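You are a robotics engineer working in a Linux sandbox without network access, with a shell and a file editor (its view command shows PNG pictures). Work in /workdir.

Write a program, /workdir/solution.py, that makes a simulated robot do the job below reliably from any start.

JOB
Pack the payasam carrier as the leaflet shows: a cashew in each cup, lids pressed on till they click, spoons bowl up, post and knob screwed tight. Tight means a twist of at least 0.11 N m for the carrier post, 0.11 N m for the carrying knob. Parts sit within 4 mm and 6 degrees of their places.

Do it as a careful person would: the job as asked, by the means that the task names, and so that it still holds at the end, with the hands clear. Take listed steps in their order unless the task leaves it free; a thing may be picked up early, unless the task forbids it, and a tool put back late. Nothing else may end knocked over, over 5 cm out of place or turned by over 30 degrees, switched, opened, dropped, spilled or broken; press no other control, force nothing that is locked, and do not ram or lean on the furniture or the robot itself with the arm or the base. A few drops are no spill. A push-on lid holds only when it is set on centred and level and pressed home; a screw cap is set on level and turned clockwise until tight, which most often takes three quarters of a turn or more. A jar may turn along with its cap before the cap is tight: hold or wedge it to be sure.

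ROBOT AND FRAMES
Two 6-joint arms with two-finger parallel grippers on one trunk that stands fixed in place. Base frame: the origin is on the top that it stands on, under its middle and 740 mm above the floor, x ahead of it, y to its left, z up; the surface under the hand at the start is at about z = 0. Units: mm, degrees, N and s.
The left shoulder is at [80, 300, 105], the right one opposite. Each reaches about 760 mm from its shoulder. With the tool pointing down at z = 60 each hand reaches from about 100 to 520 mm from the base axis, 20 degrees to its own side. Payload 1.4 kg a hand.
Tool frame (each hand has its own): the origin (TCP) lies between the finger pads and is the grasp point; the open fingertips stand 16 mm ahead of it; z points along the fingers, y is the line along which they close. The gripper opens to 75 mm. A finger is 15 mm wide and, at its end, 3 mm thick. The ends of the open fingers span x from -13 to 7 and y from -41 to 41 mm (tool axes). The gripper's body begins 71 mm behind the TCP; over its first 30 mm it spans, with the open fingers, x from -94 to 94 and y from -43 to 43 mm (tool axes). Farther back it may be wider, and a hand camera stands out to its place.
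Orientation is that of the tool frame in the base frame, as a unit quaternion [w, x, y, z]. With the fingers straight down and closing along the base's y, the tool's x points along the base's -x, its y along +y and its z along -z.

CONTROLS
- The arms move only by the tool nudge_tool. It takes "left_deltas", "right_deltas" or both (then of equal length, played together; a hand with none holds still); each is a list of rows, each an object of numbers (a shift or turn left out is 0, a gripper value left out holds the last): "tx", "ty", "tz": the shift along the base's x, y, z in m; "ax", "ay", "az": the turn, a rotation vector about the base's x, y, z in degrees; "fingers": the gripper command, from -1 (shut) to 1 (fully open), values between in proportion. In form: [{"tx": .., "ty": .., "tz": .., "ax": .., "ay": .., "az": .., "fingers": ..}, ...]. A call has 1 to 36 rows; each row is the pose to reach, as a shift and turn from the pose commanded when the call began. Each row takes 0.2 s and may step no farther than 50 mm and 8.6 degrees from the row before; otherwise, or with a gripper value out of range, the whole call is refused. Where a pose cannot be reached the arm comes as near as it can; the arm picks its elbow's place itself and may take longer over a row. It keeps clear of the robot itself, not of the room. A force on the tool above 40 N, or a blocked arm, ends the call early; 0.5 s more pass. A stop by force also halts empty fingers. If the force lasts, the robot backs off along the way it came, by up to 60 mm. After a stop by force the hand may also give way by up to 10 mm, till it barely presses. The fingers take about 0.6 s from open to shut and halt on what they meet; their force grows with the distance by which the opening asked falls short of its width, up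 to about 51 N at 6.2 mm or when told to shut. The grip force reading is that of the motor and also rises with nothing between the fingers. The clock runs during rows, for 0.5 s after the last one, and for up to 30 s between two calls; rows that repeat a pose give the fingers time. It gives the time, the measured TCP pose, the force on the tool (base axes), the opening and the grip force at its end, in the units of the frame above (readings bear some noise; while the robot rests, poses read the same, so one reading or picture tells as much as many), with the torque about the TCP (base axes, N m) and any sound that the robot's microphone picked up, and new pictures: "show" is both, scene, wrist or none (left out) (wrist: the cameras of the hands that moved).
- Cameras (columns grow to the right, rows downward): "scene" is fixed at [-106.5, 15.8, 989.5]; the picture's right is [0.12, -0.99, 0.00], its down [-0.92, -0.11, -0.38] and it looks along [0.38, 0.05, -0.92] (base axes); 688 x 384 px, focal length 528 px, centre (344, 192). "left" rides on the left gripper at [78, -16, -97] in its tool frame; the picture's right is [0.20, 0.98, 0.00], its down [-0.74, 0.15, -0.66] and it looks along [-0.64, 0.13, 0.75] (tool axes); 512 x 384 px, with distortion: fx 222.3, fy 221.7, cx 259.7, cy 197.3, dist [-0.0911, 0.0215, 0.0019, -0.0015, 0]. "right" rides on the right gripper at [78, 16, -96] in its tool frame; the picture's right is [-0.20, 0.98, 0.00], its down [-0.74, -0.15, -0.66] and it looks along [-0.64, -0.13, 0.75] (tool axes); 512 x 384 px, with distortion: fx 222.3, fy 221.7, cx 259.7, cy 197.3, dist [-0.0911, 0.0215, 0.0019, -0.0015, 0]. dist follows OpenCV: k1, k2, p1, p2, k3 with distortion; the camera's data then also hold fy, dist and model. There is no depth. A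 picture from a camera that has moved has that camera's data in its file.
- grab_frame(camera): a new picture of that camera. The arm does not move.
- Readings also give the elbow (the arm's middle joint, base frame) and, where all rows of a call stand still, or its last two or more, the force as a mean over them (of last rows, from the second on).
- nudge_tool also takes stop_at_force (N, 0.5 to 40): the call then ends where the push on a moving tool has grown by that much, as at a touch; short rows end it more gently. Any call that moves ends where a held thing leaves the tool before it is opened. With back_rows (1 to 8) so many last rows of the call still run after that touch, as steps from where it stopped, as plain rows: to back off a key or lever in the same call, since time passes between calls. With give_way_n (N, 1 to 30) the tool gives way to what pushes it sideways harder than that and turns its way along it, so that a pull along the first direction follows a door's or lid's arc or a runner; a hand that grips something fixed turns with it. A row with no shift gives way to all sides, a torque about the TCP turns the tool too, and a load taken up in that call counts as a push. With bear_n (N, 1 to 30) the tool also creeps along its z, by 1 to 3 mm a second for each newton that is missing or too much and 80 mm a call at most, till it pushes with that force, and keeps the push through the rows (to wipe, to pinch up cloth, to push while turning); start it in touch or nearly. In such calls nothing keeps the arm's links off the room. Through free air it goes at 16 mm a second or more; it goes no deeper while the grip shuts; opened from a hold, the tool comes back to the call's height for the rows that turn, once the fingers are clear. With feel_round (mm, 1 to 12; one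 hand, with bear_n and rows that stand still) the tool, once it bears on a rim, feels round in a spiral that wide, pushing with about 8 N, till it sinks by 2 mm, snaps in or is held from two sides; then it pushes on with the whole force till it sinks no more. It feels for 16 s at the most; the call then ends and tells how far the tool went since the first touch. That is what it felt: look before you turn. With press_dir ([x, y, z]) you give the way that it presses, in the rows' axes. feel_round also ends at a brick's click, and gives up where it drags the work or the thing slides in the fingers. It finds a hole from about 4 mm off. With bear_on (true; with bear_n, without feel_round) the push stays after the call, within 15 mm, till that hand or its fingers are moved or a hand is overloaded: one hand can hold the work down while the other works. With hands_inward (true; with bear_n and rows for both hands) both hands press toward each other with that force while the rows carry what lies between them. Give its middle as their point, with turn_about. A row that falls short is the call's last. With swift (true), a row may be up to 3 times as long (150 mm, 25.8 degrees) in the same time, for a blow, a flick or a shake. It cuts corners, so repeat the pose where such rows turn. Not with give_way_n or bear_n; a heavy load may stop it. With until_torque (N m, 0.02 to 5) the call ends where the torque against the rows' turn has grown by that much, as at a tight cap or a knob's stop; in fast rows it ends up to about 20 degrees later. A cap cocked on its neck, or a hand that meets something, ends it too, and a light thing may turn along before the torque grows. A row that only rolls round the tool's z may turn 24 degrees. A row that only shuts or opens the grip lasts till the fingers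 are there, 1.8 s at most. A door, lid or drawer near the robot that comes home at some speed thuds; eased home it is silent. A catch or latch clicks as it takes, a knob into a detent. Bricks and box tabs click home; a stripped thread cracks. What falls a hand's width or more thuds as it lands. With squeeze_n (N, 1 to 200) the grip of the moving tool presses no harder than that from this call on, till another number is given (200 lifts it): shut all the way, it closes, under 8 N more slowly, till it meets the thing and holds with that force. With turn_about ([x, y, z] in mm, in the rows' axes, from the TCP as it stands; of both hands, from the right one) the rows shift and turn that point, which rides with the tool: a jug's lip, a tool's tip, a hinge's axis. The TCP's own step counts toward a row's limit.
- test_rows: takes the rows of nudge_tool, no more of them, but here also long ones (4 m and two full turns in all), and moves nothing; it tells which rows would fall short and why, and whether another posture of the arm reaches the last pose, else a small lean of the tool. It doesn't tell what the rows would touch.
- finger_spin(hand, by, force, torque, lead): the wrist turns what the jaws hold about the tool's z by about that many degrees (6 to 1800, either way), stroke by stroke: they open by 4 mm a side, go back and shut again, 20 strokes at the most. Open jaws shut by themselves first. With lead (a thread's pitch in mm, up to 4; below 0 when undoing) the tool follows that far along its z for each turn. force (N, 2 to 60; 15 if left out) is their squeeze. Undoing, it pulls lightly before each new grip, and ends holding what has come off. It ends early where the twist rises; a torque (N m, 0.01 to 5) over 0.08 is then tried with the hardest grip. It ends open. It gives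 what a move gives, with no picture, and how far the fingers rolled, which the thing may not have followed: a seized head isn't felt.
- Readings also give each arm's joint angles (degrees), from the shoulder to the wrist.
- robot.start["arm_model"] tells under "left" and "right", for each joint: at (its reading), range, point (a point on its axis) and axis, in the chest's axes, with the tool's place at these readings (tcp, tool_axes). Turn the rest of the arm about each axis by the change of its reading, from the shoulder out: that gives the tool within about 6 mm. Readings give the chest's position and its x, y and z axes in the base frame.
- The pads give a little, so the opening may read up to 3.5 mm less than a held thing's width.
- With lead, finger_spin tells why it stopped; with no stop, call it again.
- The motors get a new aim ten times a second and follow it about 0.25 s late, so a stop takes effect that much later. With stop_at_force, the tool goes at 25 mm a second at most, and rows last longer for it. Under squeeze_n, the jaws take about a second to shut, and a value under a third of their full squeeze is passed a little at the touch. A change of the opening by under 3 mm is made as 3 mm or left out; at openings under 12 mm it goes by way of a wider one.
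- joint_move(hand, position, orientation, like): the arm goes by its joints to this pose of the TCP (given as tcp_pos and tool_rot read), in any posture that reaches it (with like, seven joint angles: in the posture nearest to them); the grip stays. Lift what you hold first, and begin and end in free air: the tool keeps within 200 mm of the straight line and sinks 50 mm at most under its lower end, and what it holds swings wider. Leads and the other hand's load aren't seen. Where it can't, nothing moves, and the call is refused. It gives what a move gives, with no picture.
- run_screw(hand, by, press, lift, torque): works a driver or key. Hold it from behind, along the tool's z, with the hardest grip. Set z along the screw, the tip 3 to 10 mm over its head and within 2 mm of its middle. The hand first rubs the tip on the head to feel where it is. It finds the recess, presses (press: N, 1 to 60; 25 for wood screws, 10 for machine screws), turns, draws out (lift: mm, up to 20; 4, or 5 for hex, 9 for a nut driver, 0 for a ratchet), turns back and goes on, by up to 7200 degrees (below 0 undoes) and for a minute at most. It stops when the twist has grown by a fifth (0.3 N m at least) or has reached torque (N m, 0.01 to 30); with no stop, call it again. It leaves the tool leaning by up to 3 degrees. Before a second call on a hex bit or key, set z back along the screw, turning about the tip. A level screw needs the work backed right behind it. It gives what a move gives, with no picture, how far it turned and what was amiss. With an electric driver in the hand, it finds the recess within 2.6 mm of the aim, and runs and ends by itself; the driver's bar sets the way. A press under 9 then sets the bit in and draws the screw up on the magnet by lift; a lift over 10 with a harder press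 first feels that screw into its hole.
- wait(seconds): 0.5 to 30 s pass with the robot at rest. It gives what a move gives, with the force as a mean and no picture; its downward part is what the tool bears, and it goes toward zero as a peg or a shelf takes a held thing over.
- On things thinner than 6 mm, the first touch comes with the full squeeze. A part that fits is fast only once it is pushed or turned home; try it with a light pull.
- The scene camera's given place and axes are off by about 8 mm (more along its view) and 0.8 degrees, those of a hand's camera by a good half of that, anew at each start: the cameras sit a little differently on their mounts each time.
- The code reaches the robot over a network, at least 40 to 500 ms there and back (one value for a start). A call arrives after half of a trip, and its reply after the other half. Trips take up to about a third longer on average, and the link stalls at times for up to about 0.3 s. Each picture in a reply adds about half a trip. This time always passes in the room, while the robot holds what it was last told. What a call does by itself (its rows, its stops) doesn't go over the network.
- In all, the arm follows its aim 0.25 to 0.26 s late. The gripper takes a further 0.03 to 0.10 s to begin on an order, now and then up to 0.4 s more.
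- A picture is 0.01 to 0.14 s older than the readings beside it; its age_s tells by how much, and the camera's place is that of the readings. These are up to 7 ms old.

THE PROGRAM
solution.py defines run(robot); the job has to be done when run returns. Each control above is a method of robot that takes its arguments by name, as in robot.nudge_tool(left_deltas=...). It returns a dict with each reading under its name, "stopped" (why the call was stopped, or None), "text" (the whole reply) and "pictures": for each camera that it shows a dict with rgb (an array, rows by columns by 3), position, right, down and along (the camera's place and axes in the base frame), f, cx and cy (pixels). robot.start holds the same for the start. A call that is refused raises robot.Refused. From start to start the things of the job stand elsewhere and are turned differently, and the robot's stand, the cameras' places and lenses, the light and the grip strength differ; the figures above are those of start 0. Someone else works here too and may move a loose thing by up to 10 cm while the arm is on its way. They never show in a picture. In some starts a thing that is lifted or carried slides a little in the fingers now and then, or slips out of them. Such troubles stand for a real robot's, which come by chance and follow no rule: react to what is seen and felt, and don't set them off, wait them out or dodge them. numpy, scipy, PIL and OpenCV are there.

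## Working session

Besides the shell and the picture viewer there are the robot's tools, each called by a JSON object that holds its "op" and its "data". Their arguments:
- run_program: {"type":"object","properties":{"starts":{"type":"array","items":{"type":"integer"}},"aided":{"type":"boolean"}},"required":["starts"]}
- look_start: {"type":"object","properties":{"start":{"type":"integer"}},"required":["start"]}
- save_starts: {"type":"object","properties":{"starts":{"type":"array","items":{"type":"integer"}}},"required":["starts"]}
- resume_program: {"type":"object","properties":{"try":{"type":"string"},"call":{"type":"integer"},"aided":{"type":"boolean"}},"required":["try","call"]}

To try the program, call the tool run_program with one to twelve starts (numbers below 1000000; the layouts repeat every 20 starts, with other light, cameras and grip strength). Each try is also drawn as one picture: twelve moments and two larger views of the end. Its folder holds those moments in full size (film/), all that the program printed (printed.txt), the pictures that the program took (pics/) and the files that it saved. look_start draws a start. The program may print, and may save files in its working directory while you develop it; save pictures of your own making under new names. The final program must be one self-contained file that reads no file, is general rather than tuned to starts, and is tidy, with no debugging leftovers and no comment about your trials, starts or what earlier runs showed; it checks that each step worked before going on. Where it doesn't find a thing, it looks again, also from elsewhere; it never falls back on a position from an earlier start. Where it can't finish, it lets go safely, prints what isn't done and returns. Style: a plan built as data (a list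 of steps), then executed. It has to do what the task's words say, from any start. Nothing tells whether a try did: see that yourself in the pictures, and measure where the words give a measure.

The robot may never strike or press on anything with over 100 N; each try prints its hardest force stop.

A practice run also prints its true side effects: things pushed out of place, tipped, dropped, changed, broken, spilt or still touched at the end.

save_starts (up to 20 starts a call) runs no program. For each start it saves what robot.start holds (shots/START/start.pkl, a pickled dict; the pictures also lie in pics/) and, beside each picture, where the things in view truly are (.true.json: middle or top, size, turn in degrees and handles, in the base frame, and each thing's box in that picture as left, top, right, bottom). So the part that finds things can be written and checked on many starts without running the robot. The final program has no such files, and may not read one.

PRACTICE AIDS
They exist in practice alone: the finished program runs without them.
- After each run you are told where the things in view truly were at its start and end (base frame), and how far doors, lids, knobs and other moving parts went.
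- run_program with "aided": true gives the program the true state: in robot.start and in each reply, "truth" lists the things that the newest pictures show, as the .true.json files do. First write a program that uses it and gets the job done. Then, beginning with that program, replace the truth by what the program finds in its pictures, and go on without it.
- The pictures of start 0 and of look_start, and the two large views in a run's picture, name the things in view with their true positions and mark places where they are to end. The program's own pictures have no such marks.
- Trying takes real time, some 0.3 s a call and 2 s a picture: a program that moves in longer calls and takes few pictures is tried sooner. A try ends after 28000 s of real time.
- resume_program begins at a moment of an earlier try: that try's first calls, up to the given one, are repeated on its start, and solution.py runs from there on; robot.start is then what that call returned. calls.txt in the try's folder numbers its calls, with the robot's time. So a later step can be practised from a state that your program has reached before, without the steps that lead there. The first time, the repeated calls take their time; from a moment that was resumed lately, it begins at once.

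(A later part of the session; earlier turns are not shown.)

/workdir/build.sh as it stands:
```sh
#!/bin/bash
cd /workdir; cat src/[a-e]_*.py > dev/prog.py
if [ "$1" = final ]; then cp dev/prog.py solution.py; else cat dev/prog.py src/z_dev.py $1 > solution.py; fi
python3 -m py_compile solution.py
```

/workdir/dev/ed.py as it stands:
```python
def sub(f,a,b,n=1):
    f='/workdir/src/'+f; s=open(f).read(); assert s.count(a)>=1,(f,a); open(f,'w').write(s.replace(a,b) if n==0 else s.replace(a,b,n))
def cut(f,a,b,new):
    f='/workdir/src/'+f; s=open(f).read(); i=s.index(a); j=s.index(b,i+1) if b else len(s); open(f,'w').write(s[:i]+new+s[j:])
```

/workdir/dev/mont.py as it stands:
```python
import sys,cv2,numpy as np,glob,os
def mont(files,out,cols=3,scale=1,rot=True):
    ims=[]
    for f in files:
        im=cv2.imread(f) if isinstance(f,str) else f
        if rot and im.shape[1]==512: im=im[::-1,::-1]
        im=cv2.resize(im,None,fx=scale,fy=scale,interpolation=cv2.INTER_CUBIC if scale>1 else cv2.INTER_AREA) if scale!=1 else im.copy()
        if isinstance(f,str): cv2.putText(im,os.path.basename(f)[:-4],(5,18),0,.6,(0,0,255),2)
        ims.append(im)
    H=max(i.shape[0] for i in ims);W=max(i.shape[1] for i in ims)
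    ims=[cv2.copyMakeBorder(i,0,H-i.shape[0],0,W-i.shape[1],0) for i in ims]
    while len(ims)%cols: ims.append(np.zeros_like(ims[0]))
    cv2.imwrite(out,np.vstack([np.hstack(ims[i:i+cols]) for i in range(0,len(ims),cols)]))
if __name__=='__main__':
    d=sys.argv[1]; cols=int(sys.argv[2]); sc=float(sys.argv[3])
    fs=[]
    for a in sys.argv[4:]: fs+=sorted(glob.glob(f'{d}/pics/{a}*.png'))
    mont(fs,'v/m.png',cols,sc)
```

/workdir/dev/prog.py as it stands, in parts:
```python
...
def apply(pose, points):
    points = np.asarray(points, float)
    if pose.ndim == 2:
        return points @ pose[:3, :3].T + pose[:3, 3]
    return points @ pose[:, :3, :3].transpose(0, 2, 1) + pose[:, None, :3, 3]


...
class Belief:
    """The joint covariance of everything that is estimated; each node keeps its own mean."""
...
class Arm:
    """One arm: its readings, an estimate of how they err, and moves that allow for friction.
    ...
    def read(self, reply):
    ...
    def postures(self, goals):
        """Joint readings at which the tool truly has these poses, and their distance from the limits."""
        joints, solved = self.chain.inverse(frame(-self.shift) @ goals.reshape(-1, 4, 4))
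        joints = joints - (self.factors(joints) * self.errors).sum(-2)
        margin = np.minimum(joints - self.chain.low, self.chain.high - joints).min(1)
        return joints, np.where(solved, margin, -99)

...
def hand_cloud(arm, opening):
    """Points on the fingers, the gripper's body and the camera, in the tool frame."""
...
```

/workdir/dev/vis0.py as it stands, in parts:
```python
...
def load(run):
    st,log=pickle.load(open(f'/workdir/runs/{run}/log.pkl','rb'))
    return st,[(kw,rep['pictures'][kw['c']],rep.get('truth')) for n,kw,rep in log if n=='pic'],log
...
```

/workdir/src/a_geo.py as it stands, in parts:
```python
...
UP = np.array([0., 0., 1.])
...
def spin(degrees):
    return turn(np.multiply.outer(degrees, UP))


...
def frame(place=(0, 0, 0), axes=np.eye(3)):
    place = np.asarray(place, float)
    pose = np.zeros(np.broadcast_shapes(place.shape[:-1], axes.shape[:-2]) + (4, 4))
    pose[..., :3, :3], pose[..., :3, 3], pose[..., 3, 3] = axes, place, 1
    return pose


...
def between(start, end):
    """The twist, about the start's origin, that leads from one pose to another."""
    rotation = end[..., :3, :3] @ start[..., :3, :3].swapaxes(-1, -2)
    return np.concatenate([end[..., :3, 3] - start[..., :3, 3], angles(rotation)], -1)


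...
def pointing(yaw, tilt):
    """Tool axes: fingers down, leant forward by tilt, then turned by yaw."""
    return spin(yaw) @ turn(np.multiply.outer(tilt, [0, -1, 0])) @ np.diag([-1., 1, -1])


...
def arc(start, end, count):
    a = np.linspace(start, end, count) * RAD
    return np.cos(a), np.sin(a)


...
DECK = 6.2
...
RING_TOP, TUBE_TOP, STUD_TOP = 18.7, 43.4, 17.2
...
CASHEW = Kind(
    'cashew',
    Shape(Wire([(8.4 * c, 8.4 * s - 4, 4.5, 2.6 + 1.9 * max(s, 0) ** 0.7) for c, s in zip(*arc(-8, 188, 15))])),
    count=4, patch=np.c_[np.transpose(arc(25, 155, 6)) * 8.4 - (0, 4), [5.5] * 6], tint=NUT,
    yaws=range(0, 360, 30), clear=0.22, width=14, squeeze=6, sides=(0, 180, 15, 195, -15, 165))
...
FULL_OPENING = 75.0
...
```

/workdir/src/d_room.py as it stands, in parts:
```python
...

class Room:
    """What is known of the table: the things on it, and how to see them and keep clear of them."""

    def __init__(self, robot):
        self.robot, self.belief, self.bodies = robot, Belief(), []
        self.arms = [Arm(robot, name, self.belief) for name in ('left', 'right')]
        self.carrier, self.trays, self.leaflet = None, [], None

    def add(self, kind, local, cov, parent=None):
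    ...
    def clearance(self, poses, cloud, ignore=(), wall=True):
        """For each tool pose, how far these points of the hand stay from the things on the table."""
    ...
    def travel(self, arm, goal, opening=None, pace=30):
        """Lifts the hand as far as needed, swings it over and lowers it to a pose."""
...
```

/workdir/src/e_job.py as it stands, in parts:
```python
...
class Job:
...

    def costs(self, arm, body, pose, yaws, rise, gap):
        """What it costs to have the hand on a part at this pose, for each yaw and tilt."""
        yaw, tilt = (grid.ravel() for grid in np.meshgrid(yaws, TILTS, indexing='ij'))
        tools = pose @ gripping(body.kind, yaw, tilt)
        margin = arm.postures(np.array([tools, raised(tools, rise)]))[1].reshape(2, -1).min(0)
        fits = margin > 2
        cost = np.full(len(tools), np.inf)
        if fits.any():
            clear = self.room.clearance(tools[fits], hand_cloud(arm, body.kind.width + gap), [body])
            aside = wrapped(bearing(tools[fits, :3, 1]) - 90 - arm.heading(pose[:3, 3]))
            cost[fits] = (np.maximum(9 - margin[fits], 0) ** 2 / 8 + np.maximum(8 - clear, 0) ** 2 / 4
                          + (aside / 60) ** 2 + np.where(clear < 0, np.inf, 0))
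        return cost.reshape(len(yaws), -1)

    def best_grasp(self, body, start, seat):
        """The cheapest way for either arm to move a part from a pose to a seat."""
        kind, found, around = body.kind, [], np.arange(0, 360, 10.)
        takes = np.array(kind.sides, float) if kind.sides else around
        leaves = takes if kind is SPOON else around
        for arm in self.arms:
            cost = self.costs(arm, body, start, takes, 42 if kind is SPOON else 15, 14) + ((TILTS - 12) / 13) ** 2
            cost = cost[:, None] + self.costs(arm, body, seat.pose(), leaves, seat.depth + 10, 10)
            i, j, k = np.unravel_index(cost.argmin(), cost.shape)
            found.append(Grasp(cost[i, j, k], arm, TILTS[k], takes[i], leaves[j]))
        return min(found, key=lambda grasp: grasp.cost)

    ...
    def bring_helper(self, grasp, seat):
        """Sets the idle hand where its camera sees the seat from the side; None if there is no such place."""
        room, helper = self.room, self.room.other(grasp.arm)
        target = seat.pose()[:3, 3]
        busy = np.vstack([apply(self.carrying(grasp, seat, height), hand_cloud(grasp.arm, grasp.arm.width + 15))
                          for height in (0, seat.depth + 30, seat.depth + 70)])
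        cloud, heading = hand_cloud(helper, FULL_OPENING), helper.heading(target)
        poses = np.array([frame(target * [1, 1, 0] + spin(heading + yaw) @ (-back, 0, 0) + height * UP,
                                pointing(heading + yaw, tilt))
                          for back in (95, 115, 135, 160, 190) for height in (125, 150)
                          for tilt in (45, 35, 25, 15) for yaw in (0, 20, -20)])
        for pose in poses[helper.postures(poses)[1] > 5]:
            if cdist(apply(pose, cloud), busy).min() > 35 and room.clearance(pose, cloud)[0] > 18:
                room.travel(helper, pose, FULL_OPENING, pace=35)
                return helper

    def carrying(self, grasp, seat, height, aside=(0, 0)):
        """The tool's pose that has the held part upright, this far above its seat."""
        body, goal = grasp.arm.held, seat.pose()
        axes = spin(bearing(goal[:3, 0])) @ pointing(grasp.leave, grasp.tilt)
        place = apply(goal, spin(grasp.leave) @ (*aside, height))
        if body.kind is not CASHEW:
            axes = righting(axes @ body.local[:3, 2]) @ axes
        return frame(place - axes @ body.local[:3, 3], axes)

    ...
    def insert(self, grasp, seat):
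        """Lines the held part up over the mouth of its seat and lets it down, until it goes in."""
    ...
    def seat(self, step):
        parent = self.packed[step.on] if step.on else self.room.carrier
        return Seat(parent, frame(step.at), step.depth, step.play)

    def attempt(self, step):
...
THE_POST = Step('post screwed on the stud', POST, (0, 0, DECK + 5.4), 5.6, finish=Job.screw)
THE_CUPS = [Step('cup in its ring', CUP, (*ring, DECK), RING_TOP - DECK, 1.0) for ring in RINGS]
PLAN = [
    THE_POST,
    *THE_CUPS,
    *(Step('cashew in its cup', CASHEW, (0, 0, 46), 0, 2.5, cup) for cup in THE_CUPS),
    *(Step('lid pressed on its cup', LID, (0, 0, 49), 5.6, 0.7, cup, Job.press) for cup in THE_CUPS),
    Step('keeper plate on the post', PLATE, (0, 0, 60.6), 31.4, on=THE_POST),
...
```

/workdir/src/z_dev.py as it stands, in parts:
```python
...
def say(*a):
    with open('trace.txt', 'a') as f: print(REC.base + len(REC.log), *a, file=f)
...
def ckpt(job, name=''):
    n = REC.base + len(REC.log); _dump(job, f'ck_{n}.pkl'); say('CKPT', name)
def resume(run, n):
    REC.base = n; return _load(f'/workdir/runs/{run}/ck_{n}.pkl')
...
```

```bash
cd /workdir && cat src/z_dev.py dev/x3.py dev/tr.sh dev/ed.py dev/ov.py; ls runs dev
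```

```text
import pickle as _pk, time as _tm, traceback as _tb, io as _io
class _Rec:
    def __init__(s, robot):
        s._r, s.log, s.start, s.Refused, s.base = robot, [], robot.start, robot.Refused, 0
    def __getattr__(s, name):
        if name.startswith('_'): raise AttributeError(name)
        f = getattr(s._r, name)
        def call(**kw):
            rep = f(**kw); keep = dict(rep)
            if rep.get('pictures'):
                keep['pictures'] = {c: {**p, 'rgb': None} for c, p in rep['pictures'].items()}
            s.log.append((name, kw, keep))
            odd = [l for l in rep['text'].split('\n') if l and not l.startswith(('left_', 'right_', 'left joints', 'right joints', 'time', 'chest', 'pic'))]
            if name != 'grab_frame' and (rep['stopped'] or odd): say('  !', ' | '.join(odd)[:300], [k for k in rep if 'sound' in k or 'heard' in k])
            return rep
        return call
_KINDS = {k.name: k for k in list(globals().values()) if isinstance(k, Kind)}
_CLS = {k: v for k, v in globals().items() if isinstance(v, type) and v.__module__ == __name__}
def say(*a):
    with open('trace.txt', 'a') as f: print(REC.base + len(REC.log), *a, file=f)
def _dump(obj, name):
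    class P(_pk.Pickler):
        def persistent_id(s, o):
            if isinstance(o, Kind): return 'K' + o.name
            if isinstance(o, _Rec): return 'R'
            if isinstance(o, Step): return 'S%d' % PLAN.index(o)
            if isinstance(o, type) and _CLS.get(o.__name__) is o: return 'C' + o.__name__
    with open(name, 'wb') as f: P(f).dump(obj)
def _load(name):
    class U(_pk.Unpickler):
        def persistent_load(s, p): return REC if p == 'R' else PLAN[int(p[1:])] if p[0] == 'S' else (_KINDS if p[0] == 'K' else _CLS)[p[1:]]
    return U(open(name, 'rb')).load()
def ckpt(job, name=''):
    n = REC.base + len(REC.log); _dump(job, f'ck_{n}.pkl'); say('CKPT', name)
def resume(run, n):
    REC.base = n; return _load(f'/workdir/runs/{run}/ck_{n}.pkl')
def _draw(room, shot, s=1.5):
    im = cv2.resize(np.clip((shot.image / 20) ** 2 - 8, 0, 255).astype(np.uint8)[:, :, ::-1], None, fx=s, fy=s, interpolation=cv2.INTER_CUBIC); tx = []
    for b, f in shot.fits.items():
        P = outline(shot, b.kind.shape, b.pose(), room.screens(shot, b), 4)[0]
        if not len(P) or not f: continue
        U = shot.project(P)
        for u, v in U: cv2.circle(im, (int((u + .5) * s * 16 - 8), int((v + .5) * s * 16 - 8)), 7, (0, 255, 0) if f.support > b.kind.clear else (0, 0, 255), -1, cv2.LINE_AA, 4)
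    im = im[::-1, ::-1].copy(); n = REC.base + len(REC.log)
    cv2.putText(im, str(n), (5, 20), 0, .7, (0, 0, 255), 2); cv2.imwrite(f'o_{n:04d}.jpg', im, [1, 88])
_look = Room.look
def _look2(self, arm, doubts=None):
    before = {b: b.local.copy() for b in self.bodies}; p0 = arm.place()
    shot = _look(self, arm, doubts); _draw(self, shot)
    say('  look', arm.name[0], (arm.place() - p0).round(1), *[f'{b.kind.name}:{f.support:.2f}/{f.share:.1f}' + (f'>{between(before[b], b.local).round(1)}' if norm(between(before[b], b.local)) > 1 else '') for b, f in shot.fits.items() if f and (b in (doubts or {}) or b is arm.held or b is self.carrier or f.support < b.kind.clear and f.share > .5 or norm(between(before[b], b.local)) > 3)])
    return shot
Room.look = _look2
_settle = Arm.settle
def _settle2(self, goal, tolerance, point=(0, 0, 0), *a, **k):
    n = len(REC.log); e0 = apply(self.pose(), point) - apply(goal, point); r = _settle(self, goal, tolerance, point, *a, **k)
    say('  settle', len(REC.log) - n, e0.round(1), '->', (apply(self.pose(), point) - apply(goal, point)).round(1), between(goal, self.pose())[3:].round(1)); return r
Arm.settle = _settle2
_run = run
def run(robot):
    np.set_printoptions(suppress=True, linewidth=200)
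    rec, t0, c0 = _Rec(robot), _tm.time(), _tm.process_time()
    globals()['REC'] = rec
    try: globals().get('experiment', _run)(rec)
    except Exception: say(_tb.format_exc()); print(_tb.format_exc()[-600:])
    _pk.dump((dict(robot.start), rec.log), open('log.pkl', 'wb'))
    print('real', round(_tm.time() - t0), 'cpu', round(_tm.process_time() - c0))
def experiment(robot):
    job = Job(robot); job.survey(); room = job.room
    say('FOUND', *[f'{b.kind.name}{b.place()[:2].round().astype(int)}' for b in room.bodies if b.kind is not STAND]); ckpt(job, 'survey')
    for i, step in enumerate(PLAN[:10]):
        say('STEP', i, step.text); job.attempt(step); ckpt(job, f'after {i}')
#!/bin/bash
# tr.sh run from to [pattern to drop]
awk -v a=$2 -v b=$3 '$1+0>=a && $1+0<=b' /workdir/runs/$1/trace.txt | sed 's/  */ /g; s/\[ /[/g; s/ \]/]/g; s/np.float64//g' | grep -v -E "${4:-XXXX}" | cut -c1-${W:-170}
def sub(f,a,b,n=1):
    f='/workdir/src/'+f; s=open(f).read(); assert s.count(a)>=1,(f,a); open(f,'w').write(s.replace(a,b) if n==0 else s.replace(a,b,n))
def cut(f,a,b,new):
    f='/workdir/src/'+f; s=open(f).read(); i=s.index(a); j=s.index(b,i+1) if b else len(s); open(f,'w').write(s[:i]+new+s[j:])
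import sys; sys.path.insert(0,'/workdir/dev')
from mont import *
# usage: ov.py run cols scale [crop x0 y0 x1 y1 as 'c=..'] calls...
run,cols,sc=sys.argv[1],int(sys.argv[2]),float(sys.argv[3]); crop=None; ims=[]
for a in sys.argv[4:]:
    if a.startswith('c='): crop=list(map(int,a[2:].split(','))); continue
    if a.startswith('r='): run=a[2:]; continue
    lo,hi=(a.split('-')*2)[:2]
    for f in sorted(glob.glob(f'/workdir/runs/{run}/o_*.jpg')):
        n=int(f[-8:-4])
        if int(lo)<=n<=int(hi):
            im=cv2.imread(f)
            if crop: im=im[crop[1]:crop[3],crop[0]:crop[2]].copy(); cv2.putText(im,str(n),(3,14),0,.5,(0,0,255),1)
            ims.append(im)
mont(ims,'/workdir/v/m.png',cols,sc,False)
dev:
MN.pkl
ba1.pkl
ba1.py
ba2.pkl
ba2.py
base0.py
cl.py
crop.py
ed.py
fing1.py
fing2.py
fing3.pkl
fing3.py
fr2.py
fric.py
jl.py
kfit.py
kin.py
mont.py
ov.py
prog.py
rp.py
rp2.py
rz.py
t1.py
t2.py
t3.py
t4.py
tr.sh
vis0.py
x1.py
x2.py
x3.py

runs:
002_start1
003_start0
004_start12
004_start3
005_start0
006_start0
007_start0
007_start2
007_start5
007_start9
008_start0
008_start12
008_start9
009_start0
009_start12
009_start9
010_start0
011_start0
012_start0
013_start0
013_start12
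014_start0
014_start12
```

```bash
cd /workdir && ls start0/pics v | head -60; grep CKPT runs/014_start12/trace.txt runs/014_start0/trace.txt; dev/tr.sh 014_start12 60 400 'look|settle|!' | head -70
```

```text
start0/pics:
000_left.json
000_left.png
000_right.json
000_right.png
000_scene.json
000_scene.png

v:
a.png
b.png
m.png
m0.png
m1.png
m2.png
m3.png
runs/014_start12/trace.txt:69 CKPT survey
runs/014_start12/trace.txt:211 CKPT after 0
runs/014_start12/trace.txt:248 CKPT after 1
runs/014_start12/trace.txt:285 CKPT after 2
runs/014_start12/trace.txt:323 CKPT after 3
runs/014_start12/trace.txt:357 CKPT after 4
runs/014_start0/trace.txt:69 CKPT survey
69 FOUND carrier[313 19] plate[265 -335] cup[266 281] cup[287 191] cup[377 191] cup[374 281] lid[254 -145] lid[335 -232] lid[335 -145] lid[251 -229] knob[356 -358] washer
69 CKPT survey
69 STEP 0 post screwed on the stud
69 ROUTE post [410. -350. 4.] [313. 19. 12.] 0.0 right 10.0 350.0 50.0 direct
92 width 16.9
104 first [-0.6 0.1 -0.2] 0.1 [5.2 6.1 2.5]
106 seen [-0.1 -0.2 -0.1] 0.4
110 placed [0.3 0.2 -1.1] 0.6
110 SWING left 0.0 52.35190574411809 -117.64809425588192
121 stroke 169 16.9 [-0.2 -0. -0.38] 0.7 [0.06 0. 0.02] [315.5 18.8 -0.] -0.2
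134 stroke 170 16.9 [-0.21 0. -0.77] 0.7 [0.05 0.06 0.04] [315.4 18.6 -0.] -0.1
143 stroke 169 16.9 [-0.22 0.01 -1.29] 0.7 [0.08 0.05 0.06] [315.5 18.2 -0.] -0.2
152 stroke 170 16.6 [-0.07 0.05 -1.86] 0.7 [0.05 0.06 -0.03] [315.4 18.4 -0.] -0.2
161 stroke 170 16.9 [-0.17 0.06 -2.46] 0.7 [0.05 0.05 0.01] [315.6 18.4 -0.] -0.2
170 stroke 170 16.9 [-0.17 0.07 -3.1] 0.7 [0.01 0.12 0.08] [315.7 18.2 -0.] -0.2
181 stroke 171 16.9 [-0.14 0.11 -3.72] 0.7 [0.06 0.1 0.] [315.7 18.1 -0.] -0.2
190 stroke 169 16.9 [-0.09 0.04 -4.09] 0.7 [0.09 0.06 0.06] [315.9 18.3 0.] 0.1
200 stroke 72 16.9 [-0.19 -0.11 -4.74] 0.7 [-0.01 0.01 -0.07] [315.5 18.3 0.] -0.2
209 stroke 6 16.9 [-0.17 -0.08 -4.67] 0.8 [0. 0. -0.04] [315.3 18.1 0.] -0.1
211 CKPT after 0
211 STEP 1 cup in its ring
211 ROUTE cup [376. 189. 4.] [356. 59. 6.] 0.3 left 10.0 340.0 350.0 direct
223 width 51.1
239 first [-0.8 0.1 4.8] 0.2 [-0.5 0.5 0.4]
241 seen [0.1 0.1 5.6] 0.9
244 second [-0.4 -0. 1.2] 0.4 [3.6 -2.6 3.]
248 placed [-0.8 -0.1 1.3] 0.7
248 CKPT after 1
248 STEP 2 cup in its ring
248 ROUTE cup [376. 278. 4.] [355. -22. 6.] 0.0 left 10.0 0.0 310.0 direct
262 width 51.5
276 first [-0.2 1.1 2.5] 0.3 [4.9 -4.4 -0.4]
278 seen [-0.9 1.1 3.4] 0.6
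281 second [-1.2 1.3 1.4] 0.6 [6.9 -5. 4.5]
285 placed [-0.8 0.9 0.7] 0.9
285 CKPT after 2
285 STEP 3 cup in its ring
285 ROUTE cup [265. 280. 4.] [275. 59. 7.] 0.0 left 10.0 350.0 310.0 direct
300 width 50.8
314 first [-0.1 0. 4.3] 0.1 [-0.3 -2.2 1.]
316 seen [-1. 0.4 4.5] 0.6
319 second [-1.1 0.9 1.7] 1.0 [2.7 -3. 7.1]
323 placed [-0.9 0.6 1.5] 0.8
323 CKPT after 3
323 STEP 4 cup in its ring
323 ROUTE cup [287. 191. 4.] [274. -21. 7.] 0.2 left 10.0 330.0 280.0 direct
336 width 51.1
348 first [-0.2 -0.2 5.2] 0.0 [2. -2.2 1.6]
350 seen [-0.4 0.9 5.8] 0.5
353 second [-1.1 -0.5 1.4] 0.2 [4.2 -5.1 4.6]
357 placed [-1.3 -0.4 1.1] 0.6
357 CKPT after 4
357 STEP 5 cashew in its cup
357 TROUBLE no arm can bring a cashew there
357 TROUBLE no arm can bring a cashew there
357 TROUBLE no arm can bring a cashew there
357 TROUBLE no arm can bring a cashew there
357 TROUBLE no arm can bring a cashew there
357 Traceback (most recent call last):
```

View /workdir/start0/pics/000_scene.png

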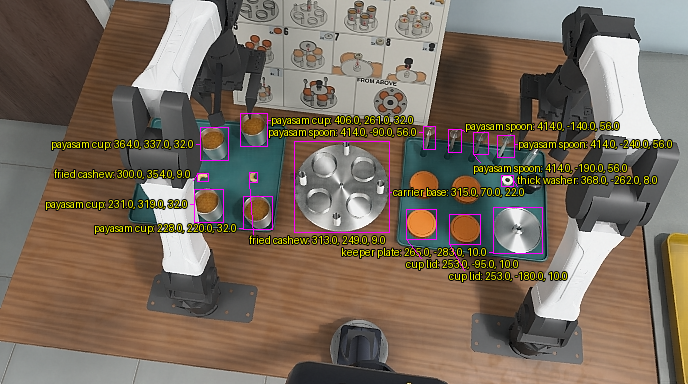

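```bash
cd /workdir && W=330 dev/tr.sh 014_start0 90 112 'XXXX' | head -30; python3 - <<'E'
import pickle,numpy as np
import sys; sys.path.insert(0,'dev')
st,log=pickle.load(open('runs/014_start0/log.pkl','rb'))
for i,(n,kw,r) in enumerate(log[92:112]):
    print(i+93,n,[k for k in kw], r['left_tcp_pos'],r['right_tcp_pos'])
print(log[100][2].keys())
E
```

```text
90 look r [-0.1 0.2 0.1] carrier:0.42/0.8 post:0.42/0.5 cashew:0.28/1.0>[0.3 0.1 -0. -0. -0. -5.2]
91 look l [-0.3 0.1 0.2] carrier:0.46/0.7 post:0.45/0.3>[-0.6 -0. 0.8 -0.1 0.4 0.] cup:0.38/1.0>[-1.8 -2.4 -0.1 -0. 0. -0.] cashew:0.35/0.8>[0.1 -0.6 -0. -0. -0. -6.7]
93 settle 1 [-1. 0.4 6.7] -> [-1. 0.7 1.4] [0.2 -0.1 0.1]
94 look r [0.8 -0.7 0.5] carrier:0.41/0.8 post:0.41/0.6
95 look l [-0.2 -0. -0.] carrier:0.45/0.7 post:0.41/0.3
96 ! right hand out of reach, approached as far as the arm can: row 1 (row 1: the arm would meet the other arm; short by 4.0 mm and 0.0 degrees) []
103 ! right hand out of reach, approached as far as the arm can: row 1 (row 1: the arm would meet the other arm; short by 4.0 mm and 0.0 degrees) []
103 settle 8 [-0.3 -0.3 2.9] -> [-0.4 -0.5 2.3] [-0.1 -0. 0.1]
104 ! right hand out of reach, approached as far as the arm can: row 4 (row 4: the arm would meet the other arm; short by 4.0 mm and 0.0 degrees) []
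104 first [-0.8 0. 6.6] 0.1 [0.8 3.3 0.8]
105 stirred [2.2 0.6 8.] 0.6 [1.6 0.4 -1.1]
106 look r [1.3 -1.1 -0.1] carrier:0.40/0.8 post:0.38/0.6
107 look l [-0.2 -0.1 -0.1] carrier:0.47/0.6 post:0.38/0.3>[-0.7 -0.1 -1.4 0.1 0.5 -0.]
107 seen [4. -0.2 8.9] 1.0
110 settle 2 [-1.3 -5.6 5.8] -> [-0.9 -0.8 0.3] [0.2 -0.2 0.1]
111 look r [-0.2 -0.5 -0.7] carrier:0.41/0.8 post:0.42/0.6>[0.5 -0. 1.8 0. -0.1 0.1]
112 look l [-0.2 -0.1 -0.1] carrier:0.48/0.7 post:0.39/0.3
93 nudge_tool ['right_deltas'] [266.4, 183.9, 177.3] [314.1, 71.9, 80.2]Traceback (most recent call last):
  File "<stdin>", line 5, in <module>
KeyError: 'left_tcp_pos'
```

```bash
cd /workdir && python3 - <<'E'
import pickle,numpy as np
st,log=pickle.load(open('runs/014_start0/log.pkl','rb'))
for i in (88,92,95):
    n,kw,r=log[i]; print(i+1,n,{k:r[k] for k in r if 'rot' in k or 'pos' in k or 'joint' in k or 'elbow' in k})
print(st['arm_model']['left'])
print(log[95][2]['text'])
E
python3 dev/ov.py 014_start0 2 0.9 94-95
```

```text
89 nudge_tool {'left_tcp_pos': [266.6, 183.9, 177.5], 'left_tool_rot': [0.316, 0.117, 0.942, 0.005], 'left_joint angles': [39.1, -27.5, 0.0, 117.4, 57.9, 109.0, 19.4], 'left_elbow': [-19.0, 364.1, 339.0], 'right_tcp_pos': [312.7, 70.2, 81.2], 'right_tool_rot': [0.08, -0.511, 0.855, 0.031], 'right_joint angles': [56.5, 42.9, 0.0, 54.8, 72.5, 90.7, -5.4], 'right_elbow': [170.1, -134.1, 298.8], "left joints allow a turn about the tool's z of": [40.0, -10.0], 'chest position': [-0.0, 0.0, 105.0]}
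93 nudge_tool {'left_tcp_pos': [266.4, 183.9, 177.3], 'left_tool_rot': [0.315, 0.118, 0.942, 0.004], 'left_joint angles': [39.2, -27.5, 0.0, 117.4, 57.9, 108.9, 19.4], 'left_elbow': [-19.0, 364.1, 339.0], 'right_tcp_pos': [314.1, 71.9, 80.2], 'right_tool_rot': [0.101, -0.51, 0.853, 0.043], 'right_joint angles': [56.4, 39.8, 0.0, 60.2, 67.3, 90.5, -5.4], 'right_elbow': [165.1, -142.0, 308.0], "right joints allow a turn about the tool's z of": [120.0, 0.0], 'chest position': [-0.0, 0.0, 105.0]}
96 nudge_tool {'left_tcp_pos': [266.4, 183.9, 177.3], 'left_tool_rot': [0.315, 0.118, 0.942, 0.004], 'left_joint angles': [39.2, -27.5, 0.0, 117.5, 57.9, 108.9, 19.4], 'left_elbow': [-19.0, 364.1, 339.0], 'right_tcp_pos': [314.1, 71.8, 80.1], 'right_tool_rot': [0.101, -0.51, 0.853, 0.043], 'right_joint angles': [56.4, 39.8, 0.0, 60.2, 67.4, 90.5, -5.4], 'right_elbow': [165.1, -142.0, 308.0], "right joints allow a turn about the tool's z of": [120.0, 0.0], 'chest position': [-0.0, 0.0, 105.0]}
{'at': [0.5, 24.72, 0.0, 75.38, 80.43, 89.58, 0.5], 'range': [[-148.0, 173.0], [-88.0, 118.0], [0.0, 0.0], [2.0, 175.0], [-88.0, 88.0], [2.0, 178.0], [-118.0, 118.0]], 'point': [[60.0, 300.0, -40.9], [80.0, 299.8, 0.0], [80.0, 299.8, 0.0], [190.4, 298.8, 239.8], [442.1, 296.7, 256.0], [480.9, 296.3, 181.6], [441.1, 296.4, 146.7]], 'axis': [[0.0, 0.0, -1.0], [0.0087, 1.0, 0.0], [0.0, 0.0, 0.0], [0.0087, 1.0, 0.0], [0.0087, 1.0, 0.0], [0.9999, -0.0087, -0.0092], [0.0092, 0.0072, 0.9999]], 'slides': [False, False, False, False, False, False, False], 'tcp': [395.9, 295.5, 16.1], 'tool_axes': [[-1.0, -0.0001, 0.0092], [-0.0001, 1.0, -0.0072], [-0.0092, -0.0072, -0.9999]]}
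time: 136.3
left_tcp_pos: [266.4, 183.9, 177.3]
left_tool_rot: [0.315, 0.118, 0.942, 0.004]
left_ft_force: [2.3, -0.2, 2.3]
left_ft_torque: [0.03, 0.02, -0.05]
left_grip_width: 74.9
left_finger_force: 0.0
left_joint angles: [39.2, -27.5, 0.0, 117.5, 57.9, 108.9, 19.4]
left_elbow: [-19.0, 364.1, 339.0]
right_tcp_pos: [314.1, 71.8, 80.1]
right_tool_rot: [0.101, -0.51, 0.853, 0.043]
right_ft_force: [1.6, 1.1, 1.1]
right_ft_torque: [-0.05, -0.01, 0.01]
right_grip_width: 16.9
right_finger_force: 50.7
right_joint angles: [56.4, 39.8, 0.0, 60.2, 67.4, 90.5, -5.4]
right_elbow: [165.1, -142.0, 308.0]
right hand out of reach, approached as far as the arm can: row 1 (row 1: the arm would meet the other arm; short by 4.0 mm and 0.0 degrees)
right joints allow a turn about the tool's z of: [120.0, 0.0]
chest position: [-0.0, 0.0, 105.0]
chest axes: [[1.0, 0.0, 0.0], [0.0, 1.0, 0.0], [0.0, 0.0, 1.0]]
```

View /workdir/v/m.png

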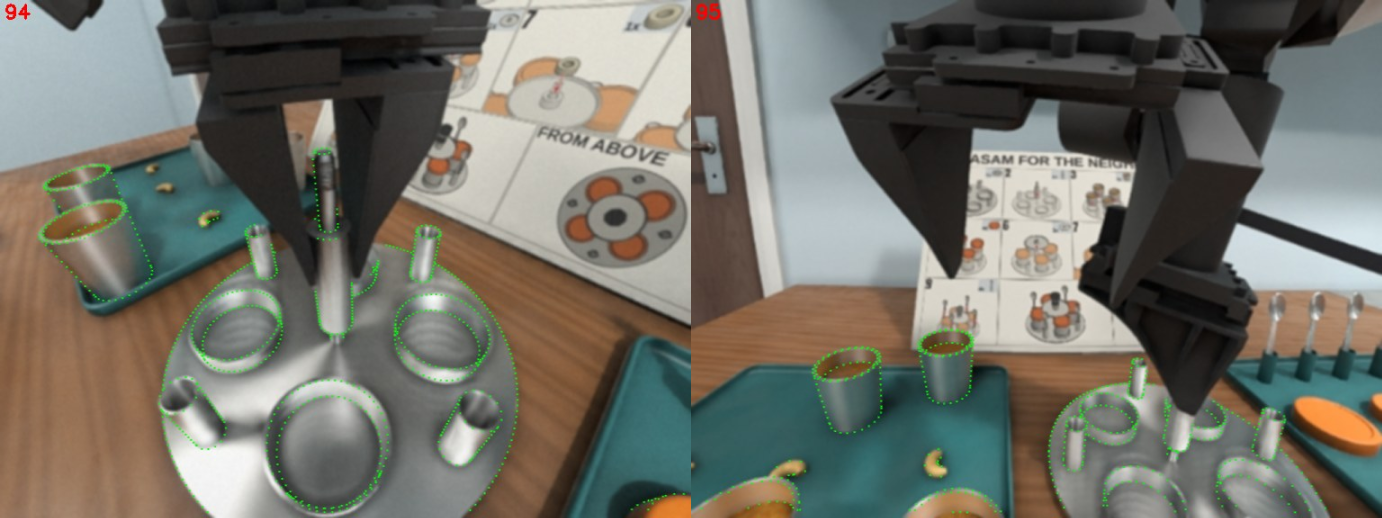

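```bash
cd /workdir && cat > dev/t5.py <<'E'
import pickle,sys; sys.path.insert(0,'/workdir/dev')
from prog import *
st,log=pickle.load(open('/workdir/runs/014_start0/log.pkl','rb'))
class R: start=st
B=Belief(); L,Rr=Arm(R,'left',B),Arm(R,'right',B)
r=log[95][2]; L.read(r); Rr.read(r)
a=apply(L.reading,hand_cloud(L,75)); b=apply(Rr.reading,hand_cloud(Rr,17))
print(cdist(a,b).min())
line=np.array([(-45,0,z) for z in range(-80,-260,-10)])
print(cdist(a,apply(Rr.reading,line)).min(0).round(), cdist(b,apply(L.reading,line)).min())
i,j=np.unravel_index(cdist(a,b).argmin(),(len(a),len(b))); print(hand_cloud(L,75)[i],hand_cloud(Rr,17)[j])
E
python3 dev/t5.py
```

```text
37.34969014233991
[70. 68. 67. 64. 62. 60. 57. 55. 53. 47. 42. 40. 40. 42. 47. 53. 60. 68.] 123.45298737974187
[ -6.  -40.5  14. ] [-54.33333333  33.5        -68.        ]
```

```bash
cd /workdir && python3 - <<'E'
import sys; sys.path.insert(0,'dev')
from ed import *
sub('e_job.py',"def costs(self, arm, body, pose, yaws, rise, gap):","def costs(self, arm, body, pose, yaws, rise, gap, inside=None):")
sub('e_job.py',"hand_cloud(arm, body.kind.width + gap), [body])","hand_cloud(arm, body.kind.width + gap), [body, inside])")
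sub('e_job.py',"""            cost = cost[:, None] + self.costs(arm, body, seat.pose(), leaves, seat.depth + 10, 10)""",
"""            cost = cost[:, None] + self.costs(arm, body, seat.pose(), leaves, seat.depth + 10, 10,
                                              seat.parent if kind is CASHEW else None)""")
sub('d_room.py',"""class Room:""","""WRIST = np.array([(45 * c - 45, 45 * s, z) for c, s in zip(*arc(0, 315, 8)) for z in range(-100, -280, -25)])


class Room:""")
cut('e_job.py',"        busy = np.vstack([apply(self.carrying","    def carrying","""        worker = np.vstack([hand_cloud(grasp.arm, grasp.arm.width + 15), WRIST])
        busy = np.vstack([apply(self.carrying(grasp, seat, height), worker)
                          for height in (0, seat.depth + 30, seat.depth + 70)])
        cloud, heading = np.vstack([hand_cloud(helper, FULL_OPENING), WRIST]), helper.heading(target)
        poses = np.array([frame(target * [1, 1, 0] + spin(heading + yaw) @ (-back, 0, 0) + height * UP,
                                pointing(heading + yaw, tilt))
                          for back in (95, 115, 135, 160, 190) for height in (125, 150)
                          for tilt in (45, 35, 25, 15) for yaw in (0, 20, -20)])
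        for pose in poses[helper.postures(poses)[1] > 5]:
            if cdist(apply(pose, cloud), busy).min() > 50 and room.clearance(pose, cloud)[0] > 18:
                room.travel(helper, pose, FULL_OPENING, pace=35)
                return helper

""")
sub('e_job.py',"(*ring, DECK), RING_TOP - DECK, 1.0)","(*ring, DECK + 1), RING_TOP - DECK - 1, 1.0)")
sub('e_job.py',"(0, 0, 46), 0, 2.5","(0, 0, 44), 0, 2.5")
E
cat > dev/x4.py <<'E'
def experiment(robot):
    job = resume('014_start12', 357)
    for i, step in list(enumerate(PLAN))[5:11]:
        say('STEP', i, step.text); job.attempt(step); ckpt(job, f'after {i}')
E
./build.sh dev/x4.py
```

```text
(no output)
```

{"op": "resume_program", "data": {"try": "014_start12", "call": 357}}

```text
start 12: the program ran to its end; ended at 781 s after 193 calls; force stops 0; side effects: none; picture: runs/015_start12/film.png
truly, at the start (base frame, mm): carrier base middle [315.0, 20.0, 22.0], turned -90.0 degrees; payasam cup middle [287.0, 192.0, 32.0], turned 122.0 degrees; payasam spoon middle [414.0, -140.0, 56.0], turned -90.0 degrees; payasam cup middle [265.0, 280.0, 32.0], turned 90.0 degrees; fried cashew middle [223.0, 341.0, 9.0], turned 4.0 degrees; payasam spoon middle [414.0, -190.0, 56.0], turned -90.0 degrees; payasam cup middle [375.0, 190.0, 32.0], turned 90.0 degrees; fried cashew middle [320.0, 304.0, 9.0], turned 25.0 degrees; payasam spoon middle [414.0, -240.0, 56.0], turned -90.0 degrees; payasam cup middle [375.0, 280.0, 32.0], turned 90.0 degrees; fried cashew middle [428.0, 318.0, 9.0], turned 134.0 degrees; payasam spoon middle [414.0, -290.0, 56.0], turned -90.0 degrees; keeper plate middle [265.0, -333.0, 10.0], turned 90.0 degrees; thick washer middle [350.0, -298.0, 8.0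], turned 90.0 degrees; cup lid middle [253.0, -145.0, 10.0], turned 90.0 degrees; cup lid middle [253.0, -230.0, 10.0], turned 90.0 degrees
truly, at the end (base frame, mm): carrier base middle [315.0, 20.0, 22.0], turned -90.0 degrees; payasam cup middle [274.0, -21.0, 35.0], turned 71.0 degrees; fried cashew middle [353.0, -18.0, 52.0], turned -40.0 degrees; payasam spoon middle [414.0, -140.0, 56.0], turned -90.0 degrees; payasam cup middle [275.0, 60.0, 35.0], turned 50.0 degrees; fried cashew middle [223.0, 341.0, 9.0], turned 4.0 degrees; payasam spoon middle [414.0, -190.0, 56.0], turned -90.0 degrees; payasam cup middle [355.0, 60.0, 35.0], turned 100.0 degrees; fried cashew middle [351.0, 60.0, 52.0], turned -34.0 degrees; payasam spoon middle [414.0, -240.0, 56.0], turned -90.0 degrees; payasam cup middle [355.0, -19.0, 35.0], turned 40.0 degrees; fried cashew middle [428.0, 318.0, 9.0], turned 134.0 degrees; payasam spoon middle [414.0, -290.0, 56.0], turned -90.0 degrees; keeper plate middle [265.0, -333.0, 10.0], turned 90.0 degrees; thick washer middle [350.0, -298.0, 8.0], turned 90.0 degrees; cup lid middle [253.0, -145.0, 10.0], turned 90.0 degrees
Traceback (most recent call last):
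  File "solution.py", line 1553, in run
    try: globals().get('experiment', _run)(rec)
         ~~~~~~~~~~~~~~~~~~~~~~~~~~~~~~~~~^^^^^
  File "solution.py", line 1560, in experiment
    say('STEP', i, step.text); job.attempt(step); ckpt(job, f'after {i}')
                               ~~~~~~~~~~~^^^^^^
  File "solution.py", line 1448, in attempt
    raise Trouble('gave up')
<run_path>.Trouble: gave up

real 155 cpu 7
```

```bash
cd /workdir && W=200 dev/tr.sh 015_start12 357 600 'XXXX' | head -120
```

```text
357 STEP 5 cashew in its cup
357 ROUTE cashew [320. 303. 4.] [354. 60. 51.] 0.0 left 10.0 -15.0 310.0 direct
360 look l [0.9 -1.1 0.] cashew:0.49/1.0
364 settle 3 [-1.8 -0.1 2.8] -> [-0.2 1. 0.8] [0.2 -0. 0.]
365 look l [0.7 -0.3 -0.] cashew:0.37/1.0
370 settle 4 [-2. -0.2 3.] -> [-0.6 -0.1 0.8] [0.1 0. -0.]
371 look l [0.2 -0.3 -0.2]
371 settle 0 [-0.4 -0.4 0.6] -> [-0.4 -0.4 0.6] [0. -0. 0.1]
375 look l [-0.2 -0.6 -0.2] cashew:0.19/0.7
375 width 12.6
377 look l [0. 0. 0.1] carrier:0.39/0.4 cashew:0.30/0.8>[1.6 -1.3 1.6 0.6 2.8 3.1]
378 look l [-0. -0. -0.] carrier:0.41/0.4 cashew:0.28/0.7>[0. -0. 0. -0.6 -0.6 -0.8]
380 settle 1 [-1.5 -1.7 4.6] -> [-0.5 -0.8 0.1] [-0.2 0. -0.3]
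381 look l [-0.3 -0.3 0.2] carrier:0.40/0.4 cashew:0.42/0.8>[0.3 0.1 -0.1 -1.2 0.3 0.9]
381 settle 0 [-1.1 -0.9 1.3] -> [-1.1 -0.9 1.3] [-0.3 0.1 -0.3]
382 first [-0.7 -0.8 1.4] 3.0 [-0.7 -1.3 1.4]
383 look l [-0. -0. 0.2] carrier:0.39/0.4 cashew:0.47/0.8>[0.5 -0. -0.9 0.5 -0.9 0.5]
383 seen [-1.2 -0.4 2.4] 2.1
387 look l [-0.2 0. -0.6] carrier:0.37/0.4 cashew:0.37/1.0>[-3.4 2. -3.6 -0.3 -0.4 -0.5]
387 placed [-4. 1.8 -2.8] 0.5
387 CKPT after 5
387 STEP 6 cashew in its cup
387 ROUTE cashew [247. 375. 4.] [354. -20. 51.] 0.5 left 10.0 -15.0 0.0 direct
389 look l [1.4 -0.8 -0.2] cashew:0.48/1.0
392 settle 2 [-3.5 -0.9 0.1] -> [-0.1 0.1 0.8] [-0. -0.2 -0.4]
393 look l [0.3 -0.4 -0.3] cashew:0.48/1.0
398 settle 4 [-1.7 -0.8 2.7] -> [-0.4 -0.7 0.] [-0.1 0.1 0.]
399 look l [0.7 -0.1 0.]
399 settle 0 [0.3 -0.8 0.] -> [0.3 -0.8 0.] [-0.1 0. -0.1]
401 TROUBLE the fingers closed to 19.4 mm on the cashew
401 ROUTE cashew [247. 375. 4.] [354. -20. 51.] 0.5 left 10.0 -15.0 0.0 direct
403 look l [0.5 -0.1 0.1] cashew:0.54/1.0>[-1.4 1.4 -0. -0. -0. -0.7]
404 settle 0 [-1.1 -0.3 -0.7] -> [-1.1 -0.3 -0.7] [0. 0.5 0.]
405 look l [0.3 -0.4 -0.1] cashew:0.54/1.0
407 settle 1 [-0.8 -1.3 1.8] -> [-0.6 0.7 -0.7] [-0. 0.1 0.]
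408 look l [0.7 -0.1 0.1]
408 settle 0 [0.2 0.7 -0.6] -> [0.2 0.7 -0.6] [-0.1 -0.1 -0.]
412 look l [0.1 -0.3 -0.1] cashew:0.42/0.8>[0.8 -1.2 0.9 3.9 -2.3 7.1]
412 width 14.0
414 look l [-0.4 0.1 -0.3] carrier:0.38/0.3 cashew:0.36/0.8>[-0.1 0. 0.5 0.6 0.1 -0.8]
415 look l [-0. 0. -0.] carrier:0.39/0.3 cashew:0.42/0.8
417 settle 1 [0.1 0.6 3.9] -> [-0.8 0.1 -1.3] [0.2 0.2 -0.1]
418 look l [0.4 0.5 0.] carrier:0.39/0.3 cashew:0.37/0.8
418 settle 0 [-0.4 0.7 -0.4] -> [-0.4 0.7 -0.4] [0.3 0.2 -0.1]
419 first [0.8 0.1 0.9] 4.5 [2.2 -1.8 0.3]
420 look l [0.1 -0. -0.2] carrier:0.40/0.3 cashew:0.41/0.8
420 seen [0.7 0.2 0.9] 4.3
424 look l [0.2 0.1 0.1] carrier:0.39/0.3 cashew:0.21/1.0
424 placed [0.3 -0.1 -0.8] 0.0
424 CKPT after 6
424 STEP 7 cashew in its cup
424 ROUTE cashew [223. 341. 4.] [274. 60. 52.] 4.3 left 5.0 0.0 350.0 direct
426 look l [0.1 -0.5 0.4] carrier:0.57/0.2 cashew:0.44/1.0
427 settle 0 [0.9 0.1 0.5] -> [0.9 0.1 0.5] [-0.1 0.3 -0.1]
428 look l [-0.6 -0.1 -0.] carrier:0.60/0.1 cashew:0.33/1.0
429 ! left hand out of reach, approached as far as the arm can: row 2 (row 2: the arm would meet the robot's body; short by 7.0 mm and 0.0 degrees) []
430 ! left hand out of reach, approached as far as the arm can: row 1 (row 1: the arm would meet the robot's body; short by 9.0 mm and 1.0 degrees) []
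431 ! left hand out of reach, approached as far as the arm can: row 1 (row 1: the arm would meet the robot's body; short by 9.0 mm and 1.0 degrees) []
432 ! left hand out of reach, approached as far as the arm can: row 1 (row 1: the arm would meet the robot's body; short by 8.0 mm and 1.0 degrees) []
433 ! left hand out of reach, approached as far as the arm can: row 1 (row 1: the arm would meet the robot's body; short by 9.0 mm and 1.0 degrees) []
434 ! left hand out of reach, approached as far as the arm can: row 1 (row 1: the arm would meet the robot's body; short by 8.0 mm and 1.0 degrees) []
435 ! left hand out of reach, approached as far as the arm can: row 1 (row 1: the arm would meet the robot's body; short by 9.0 mm and 1.0 degrees) []
436 ! left hand out of reach, approached as far as the arm can: row 1 (row 1: the arm would meet the robot's body; short by 9.0 mm and 1.0 degrees) []
437 ! left hand out of reach, approached as far as the arm can: row 1 (row 1: the arm would meet the robot's body; short by 8.0 mm and 1.0 degrees) []
437 settle 8 [0.1 -0. 8.7] -> [-0.2 -0. 8.5] [-0.2 0.7 -0.]
438 look l [0.4 0. 0.2] carrier:0.54/0.1
439 ! left hand out of reach, approached as far as the arm can: row 1 (row 1: the arm would meet the robot's body; short by 8.0 mm and 1.0 degrees) []
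440 ! left hand out of reach, approached as far as the arm can: row 1 (row 1: the arm would meet the robot's body; short by 9.0 mm and 1.0 degrees) []
441 ! left hand out of reach, approached as far as the arm can: row 1 (row 1: the arm would meet the robot's body; short by 8.0 mm and 1.0 degrees) []
442 ! left hand out of reach, approached as far as the arm can: row 1 (row 1: the arm would meet the robot's body; short by 9.0 mm and 1.0 degrees) []
443 ! left hand out of reach, approached as far as the arm can: row 1 (row 1: the arm would meet the robot's body; short by 8.0 mm and 1.0 degrees) []
444 ! left hand out of reach, approached as far as the arm can: row 1 (row 1: the arm would meet the robot's body; short by 8.0 mm and 1.0 degrees) []
445 ! left hand out of reach, approached as far as the arm can: row 1 (row 1: the arm would meet the robot's body; short by 9.0 mm and 1.0 degrees) []
446 ! left hand out of reach, approached as far as the arm can: row 1 (row 1: the arm would meet the robot's body; short by 8.0 mm and 1.0 degrees) []
446 settle 8 [0.2 0. 8.6] -> [-0. -0. 8.4] [-0.2 0.6 0.]
448 TROUBLE the fingers closed to 0.0 mm on the cashew
448 ROUTE cashew [223. 340. 4.] [274. 60. 52.] 4.4 left 5.0 0.0 350.0 direct
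450 look l [0. -0.3 0.2] carrier:0.48/0.1 cashew:0.45/1.0
454 settle 3 [0.4 0.5 3.2] -> [0.2 0.3 0.7] [0. -0.2 -0.2]
455 look l [0.2 0.1 0.1] carrier:0.55/0.1 cashew:0.36/1.0
456 ! left hand out of reach, approached as far as the arm can: row 1 (row 1: the arm would meet the robot's body; short by 4.0 mm and 1.0 degrees) []
457 ! left hand out of reach, approached as far as the arm can: row 1 (row 1: the arm would meet the robot's body; short by 4.0 mm and 0.0 degrees) []
458 ! left hand out of reach, approached as far as the arm can: row 1 (row 1: the arm would meet the robot's body; short by 4.0 mm and 0.0 degrees) []
459 ! left hand out of reach, approached as far as the arm can: row 1 (row 1: the arm would meet the robot's body; short by 3.0 mm and 0.0 degrees) []
460 ! left hand out of reach, approached as far as the arm can: row 1 (row 1: the arm would meet the robot's body; short by 4.0 mm and 0.0 degrees) []
461 ! left hand out of reach, approached as far as the arm can: row 1 (row 1: the arm would meet the robot's body; short by 4.0 mm and 0.0 degrees) []
462 ! left hand out of reach, approached as far as the arm can: row 1 (row 1: the arm would meet the robot's body; short by 4.0 mm and 0.0 degrees) []
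463 ! left hand out of reach, approached as far as the arm can: row 1 (row 1: the arm would meet the robot's body; short by 4.0 mm and 0.0 degrees) []
464 ! left hand out of reach, approached as far as the arm can: row 2 (row 2: the arm would meet the robot's body; short by 7.0 mm and 0.0 degrees) []
464 settle 8 [0.6 0.3 13.7] -> [2.5 0.7 10.4] [0. -0.5 -0.]
465 look l [0. -0. 0.1] carrier:0.50/0.1
466 ! left hand out of reach, approached as far as the arm can: row 1 (row 1: the arm would meet the robot's body; short by 11.0 mm and 1.0 degrees) []
467 ! left hand out of reach, approached as far as the arm can: row 1 (row 1: the arm would meet the robot's body; short by 11.0 mm and 1.0 degrees) []
468 ! left hand out of reach, approached as far as the arm can: row 1 (row 1: the arm would meet the robot's body; short by 11.0 mm and 1.0 degrees) []
469 ! left hand out of reach, approached as far as the arm can: row 1 (row 1: the arm would meet the robot's body; short by 10.0 mm and 1.0 degrees) []
470 ! left hand out of reach, approached as far as the arm can: row 1 (row 1: the arm would meet the robot's body; short by 10.0 mm and 1.0 degrees) []
471 ! left hand out of reach, approached as far as the arm can: row 1 (row 1: the arm would meet the robot's body; short by 11.0 mm and 1.0 degrees) []
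472 ! left hand out of reach, approached as far as the arm can: row 1 (row 1: the arm would meet the robot's body; short by 10.0 mm and 1.0 degrees) []
473 ! left hand out of reach, approached as far as the arm can: row 1 (row 1: the arm would meet the robot's body; short by 10.0 mm and 1.0 degrees) []
473 settle 8 [2.5 0.7 10.5] -> [2.1 0.6 10.2] [-0. -0.5 0.]
475 TROUBLE the fingers closed to 0.0 mm on the cashew
475 ROUTE cashew [223. 340. 4.] [274. 60. 51.] 4.5 left 5.0 0.0 350.0 direct
477 look l [0.1 -0.1 0.2] carrier:0.53/0.1 cashew:0.39/1.0
479 settle 1 [2.1 0.2 3.6] -> [1.2 0.1 1.4] [-0. -0.5 0.1]
480 look l [0.1 -0.3 0.1] carrier:0.53/0.1 cashew:0.46/1.0
481 ! left hand out of reach, approached as far as the arm can: row 2 (row 2: the arm would meet the robot's body; short by 7.0 mm and 1.0 degrees) []
482 ! left hand out of reach, approached as far as the arm can: row 1 (row 1: the arm would meet the robot's body; short by 3.0 mm and 0.0 degrees) []
483 ! left hand out of reach, approached as far as the arm can: row 1 (row 1: the arm would meet the robot's body; short by 12.0 mm and 0.0 degrees) []
484 ! left hand out of reach, approached as far as the arm can: row 1 (row 1: the arm would meet the robot's body; short by 13.0 mm and 0.0 degrees) []
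485 ! left hand out of reach, approached as far as the arm can: row 1 (row 1: the arm would meet the robot's body; short by 12.0 mm and 0.0 degrees) []
486 ! left hand out of reach, approached as far as the arm can: row 1 (row 1: the arm would meet the robot's body; short by 12.0 mm and 0.0 degrees) []
487 ! left hand out of reach, approached as far as the arm can: row 1 (row 1: the arm would meet the robot's body; short by 12.0 mm and 0.0 degrees) []
488 ! left hand out of reach, approached as far as the arm can: row 1 (row 1: the arm would meet the robot's body; short by 11.0 mm and 0.0 degrees) []
489 ! left hand out of reach, approached as far as the arm can: row 1 (row 1: the arm would meet the robot's body; short by 13.0 mm and 0.0 degrees) []
489 settle 8 [0.8 -0.2 12.1] -> [0.4 -0.3 11.7] [-0.2 -0.3 0.1]
490 look l [-0.1 -0.1 0.] carrier:0.50/0.1
491 ! left hand out of reach, approached as far as the arm can: row 1 (row 1: the arm would meet the robot's body; short by 12.0 mm and 0.0 degrees) []
492 ! left hand out of reach, approached as far as the arm can: row 1 (row 1: the arm would meet the robot's body; short by 12.0 mm and 0.0 degrees) []
493 ! left hand out of reach, approached as far as the arm can: row 1 (row 1: the arm would meet the robot's body; short by 11.0 mm and 0.0 degrees) []
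494 ! left hand out of reach, approached as far as the arm can: row 1 (row 1: the arm would meet the robot's body; short by 11.0 mm and 0.0 degrees) []
```

```bash
cd /workdir && ls shots | head -30 | tr '\n' ' '; python3 - <<'E'
import json,glob,numpy as np
for s in range(20):
    T={}
    for f in glob.glob(f'shots/{s}/pics/*.true.json'):
        d=json.load(open(f)); d=d if isinstance(d,list) else d.get('things',d)
        for t in d:
            p=t.get('middle') or t.get('top'); T[(t['name'],tuple(p))]=1
    out=[]
    for (n,p) in T:
        r=min(np.hypot(p[0]-60,p[1]-300),np.hypot(p[0]-60,p[1]+300))
        if r<185: out.append(f'{n.split()[-1]}({p[0]:.0f},{p[1]:.0f}) r{r:.0f}')
    print(s,*out)
E
cat > dev/x5.py <<'E'
def experiment(robot):
    room = Room(robot); arm = room.arms[0]; out = []
    for z in (12, 45):
      for tilt in (-20, -10, 0, 10, 20):
        for yaw in (0, 30, 60, 90, -30, -60, -90):
            poses = np.array([frame((60 + r, 300, z), pointing(yaw, tilt)) for r in range(240, 79, -10)])
            tw = between(arm.reading, poses) * [.001, .001, .001, 1, 1, 1]
            rows = [dict(zip(('tx', 'ty', 'tz', 'ax', 'ay', 'az'), map(float, t))) for t in tw]
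            rep = robot._r.test_rows(left_deltas=rows)
            out.append((z, tilt, yaw, rep))
    _pk.dump(out, open('tr.pkl', 'wb')); print(out[0][3], out[16][3])
E
./build.sh dev/x5.py
```

```text
0 1 10 11 12 13 14 15 16 17 18 19 2 3 4 5 6 7 8 9 Traceback (most recent call last):
  File "<stdin>", line 7, in <module>
TypeError: 'NoneType' object is not iterable
```

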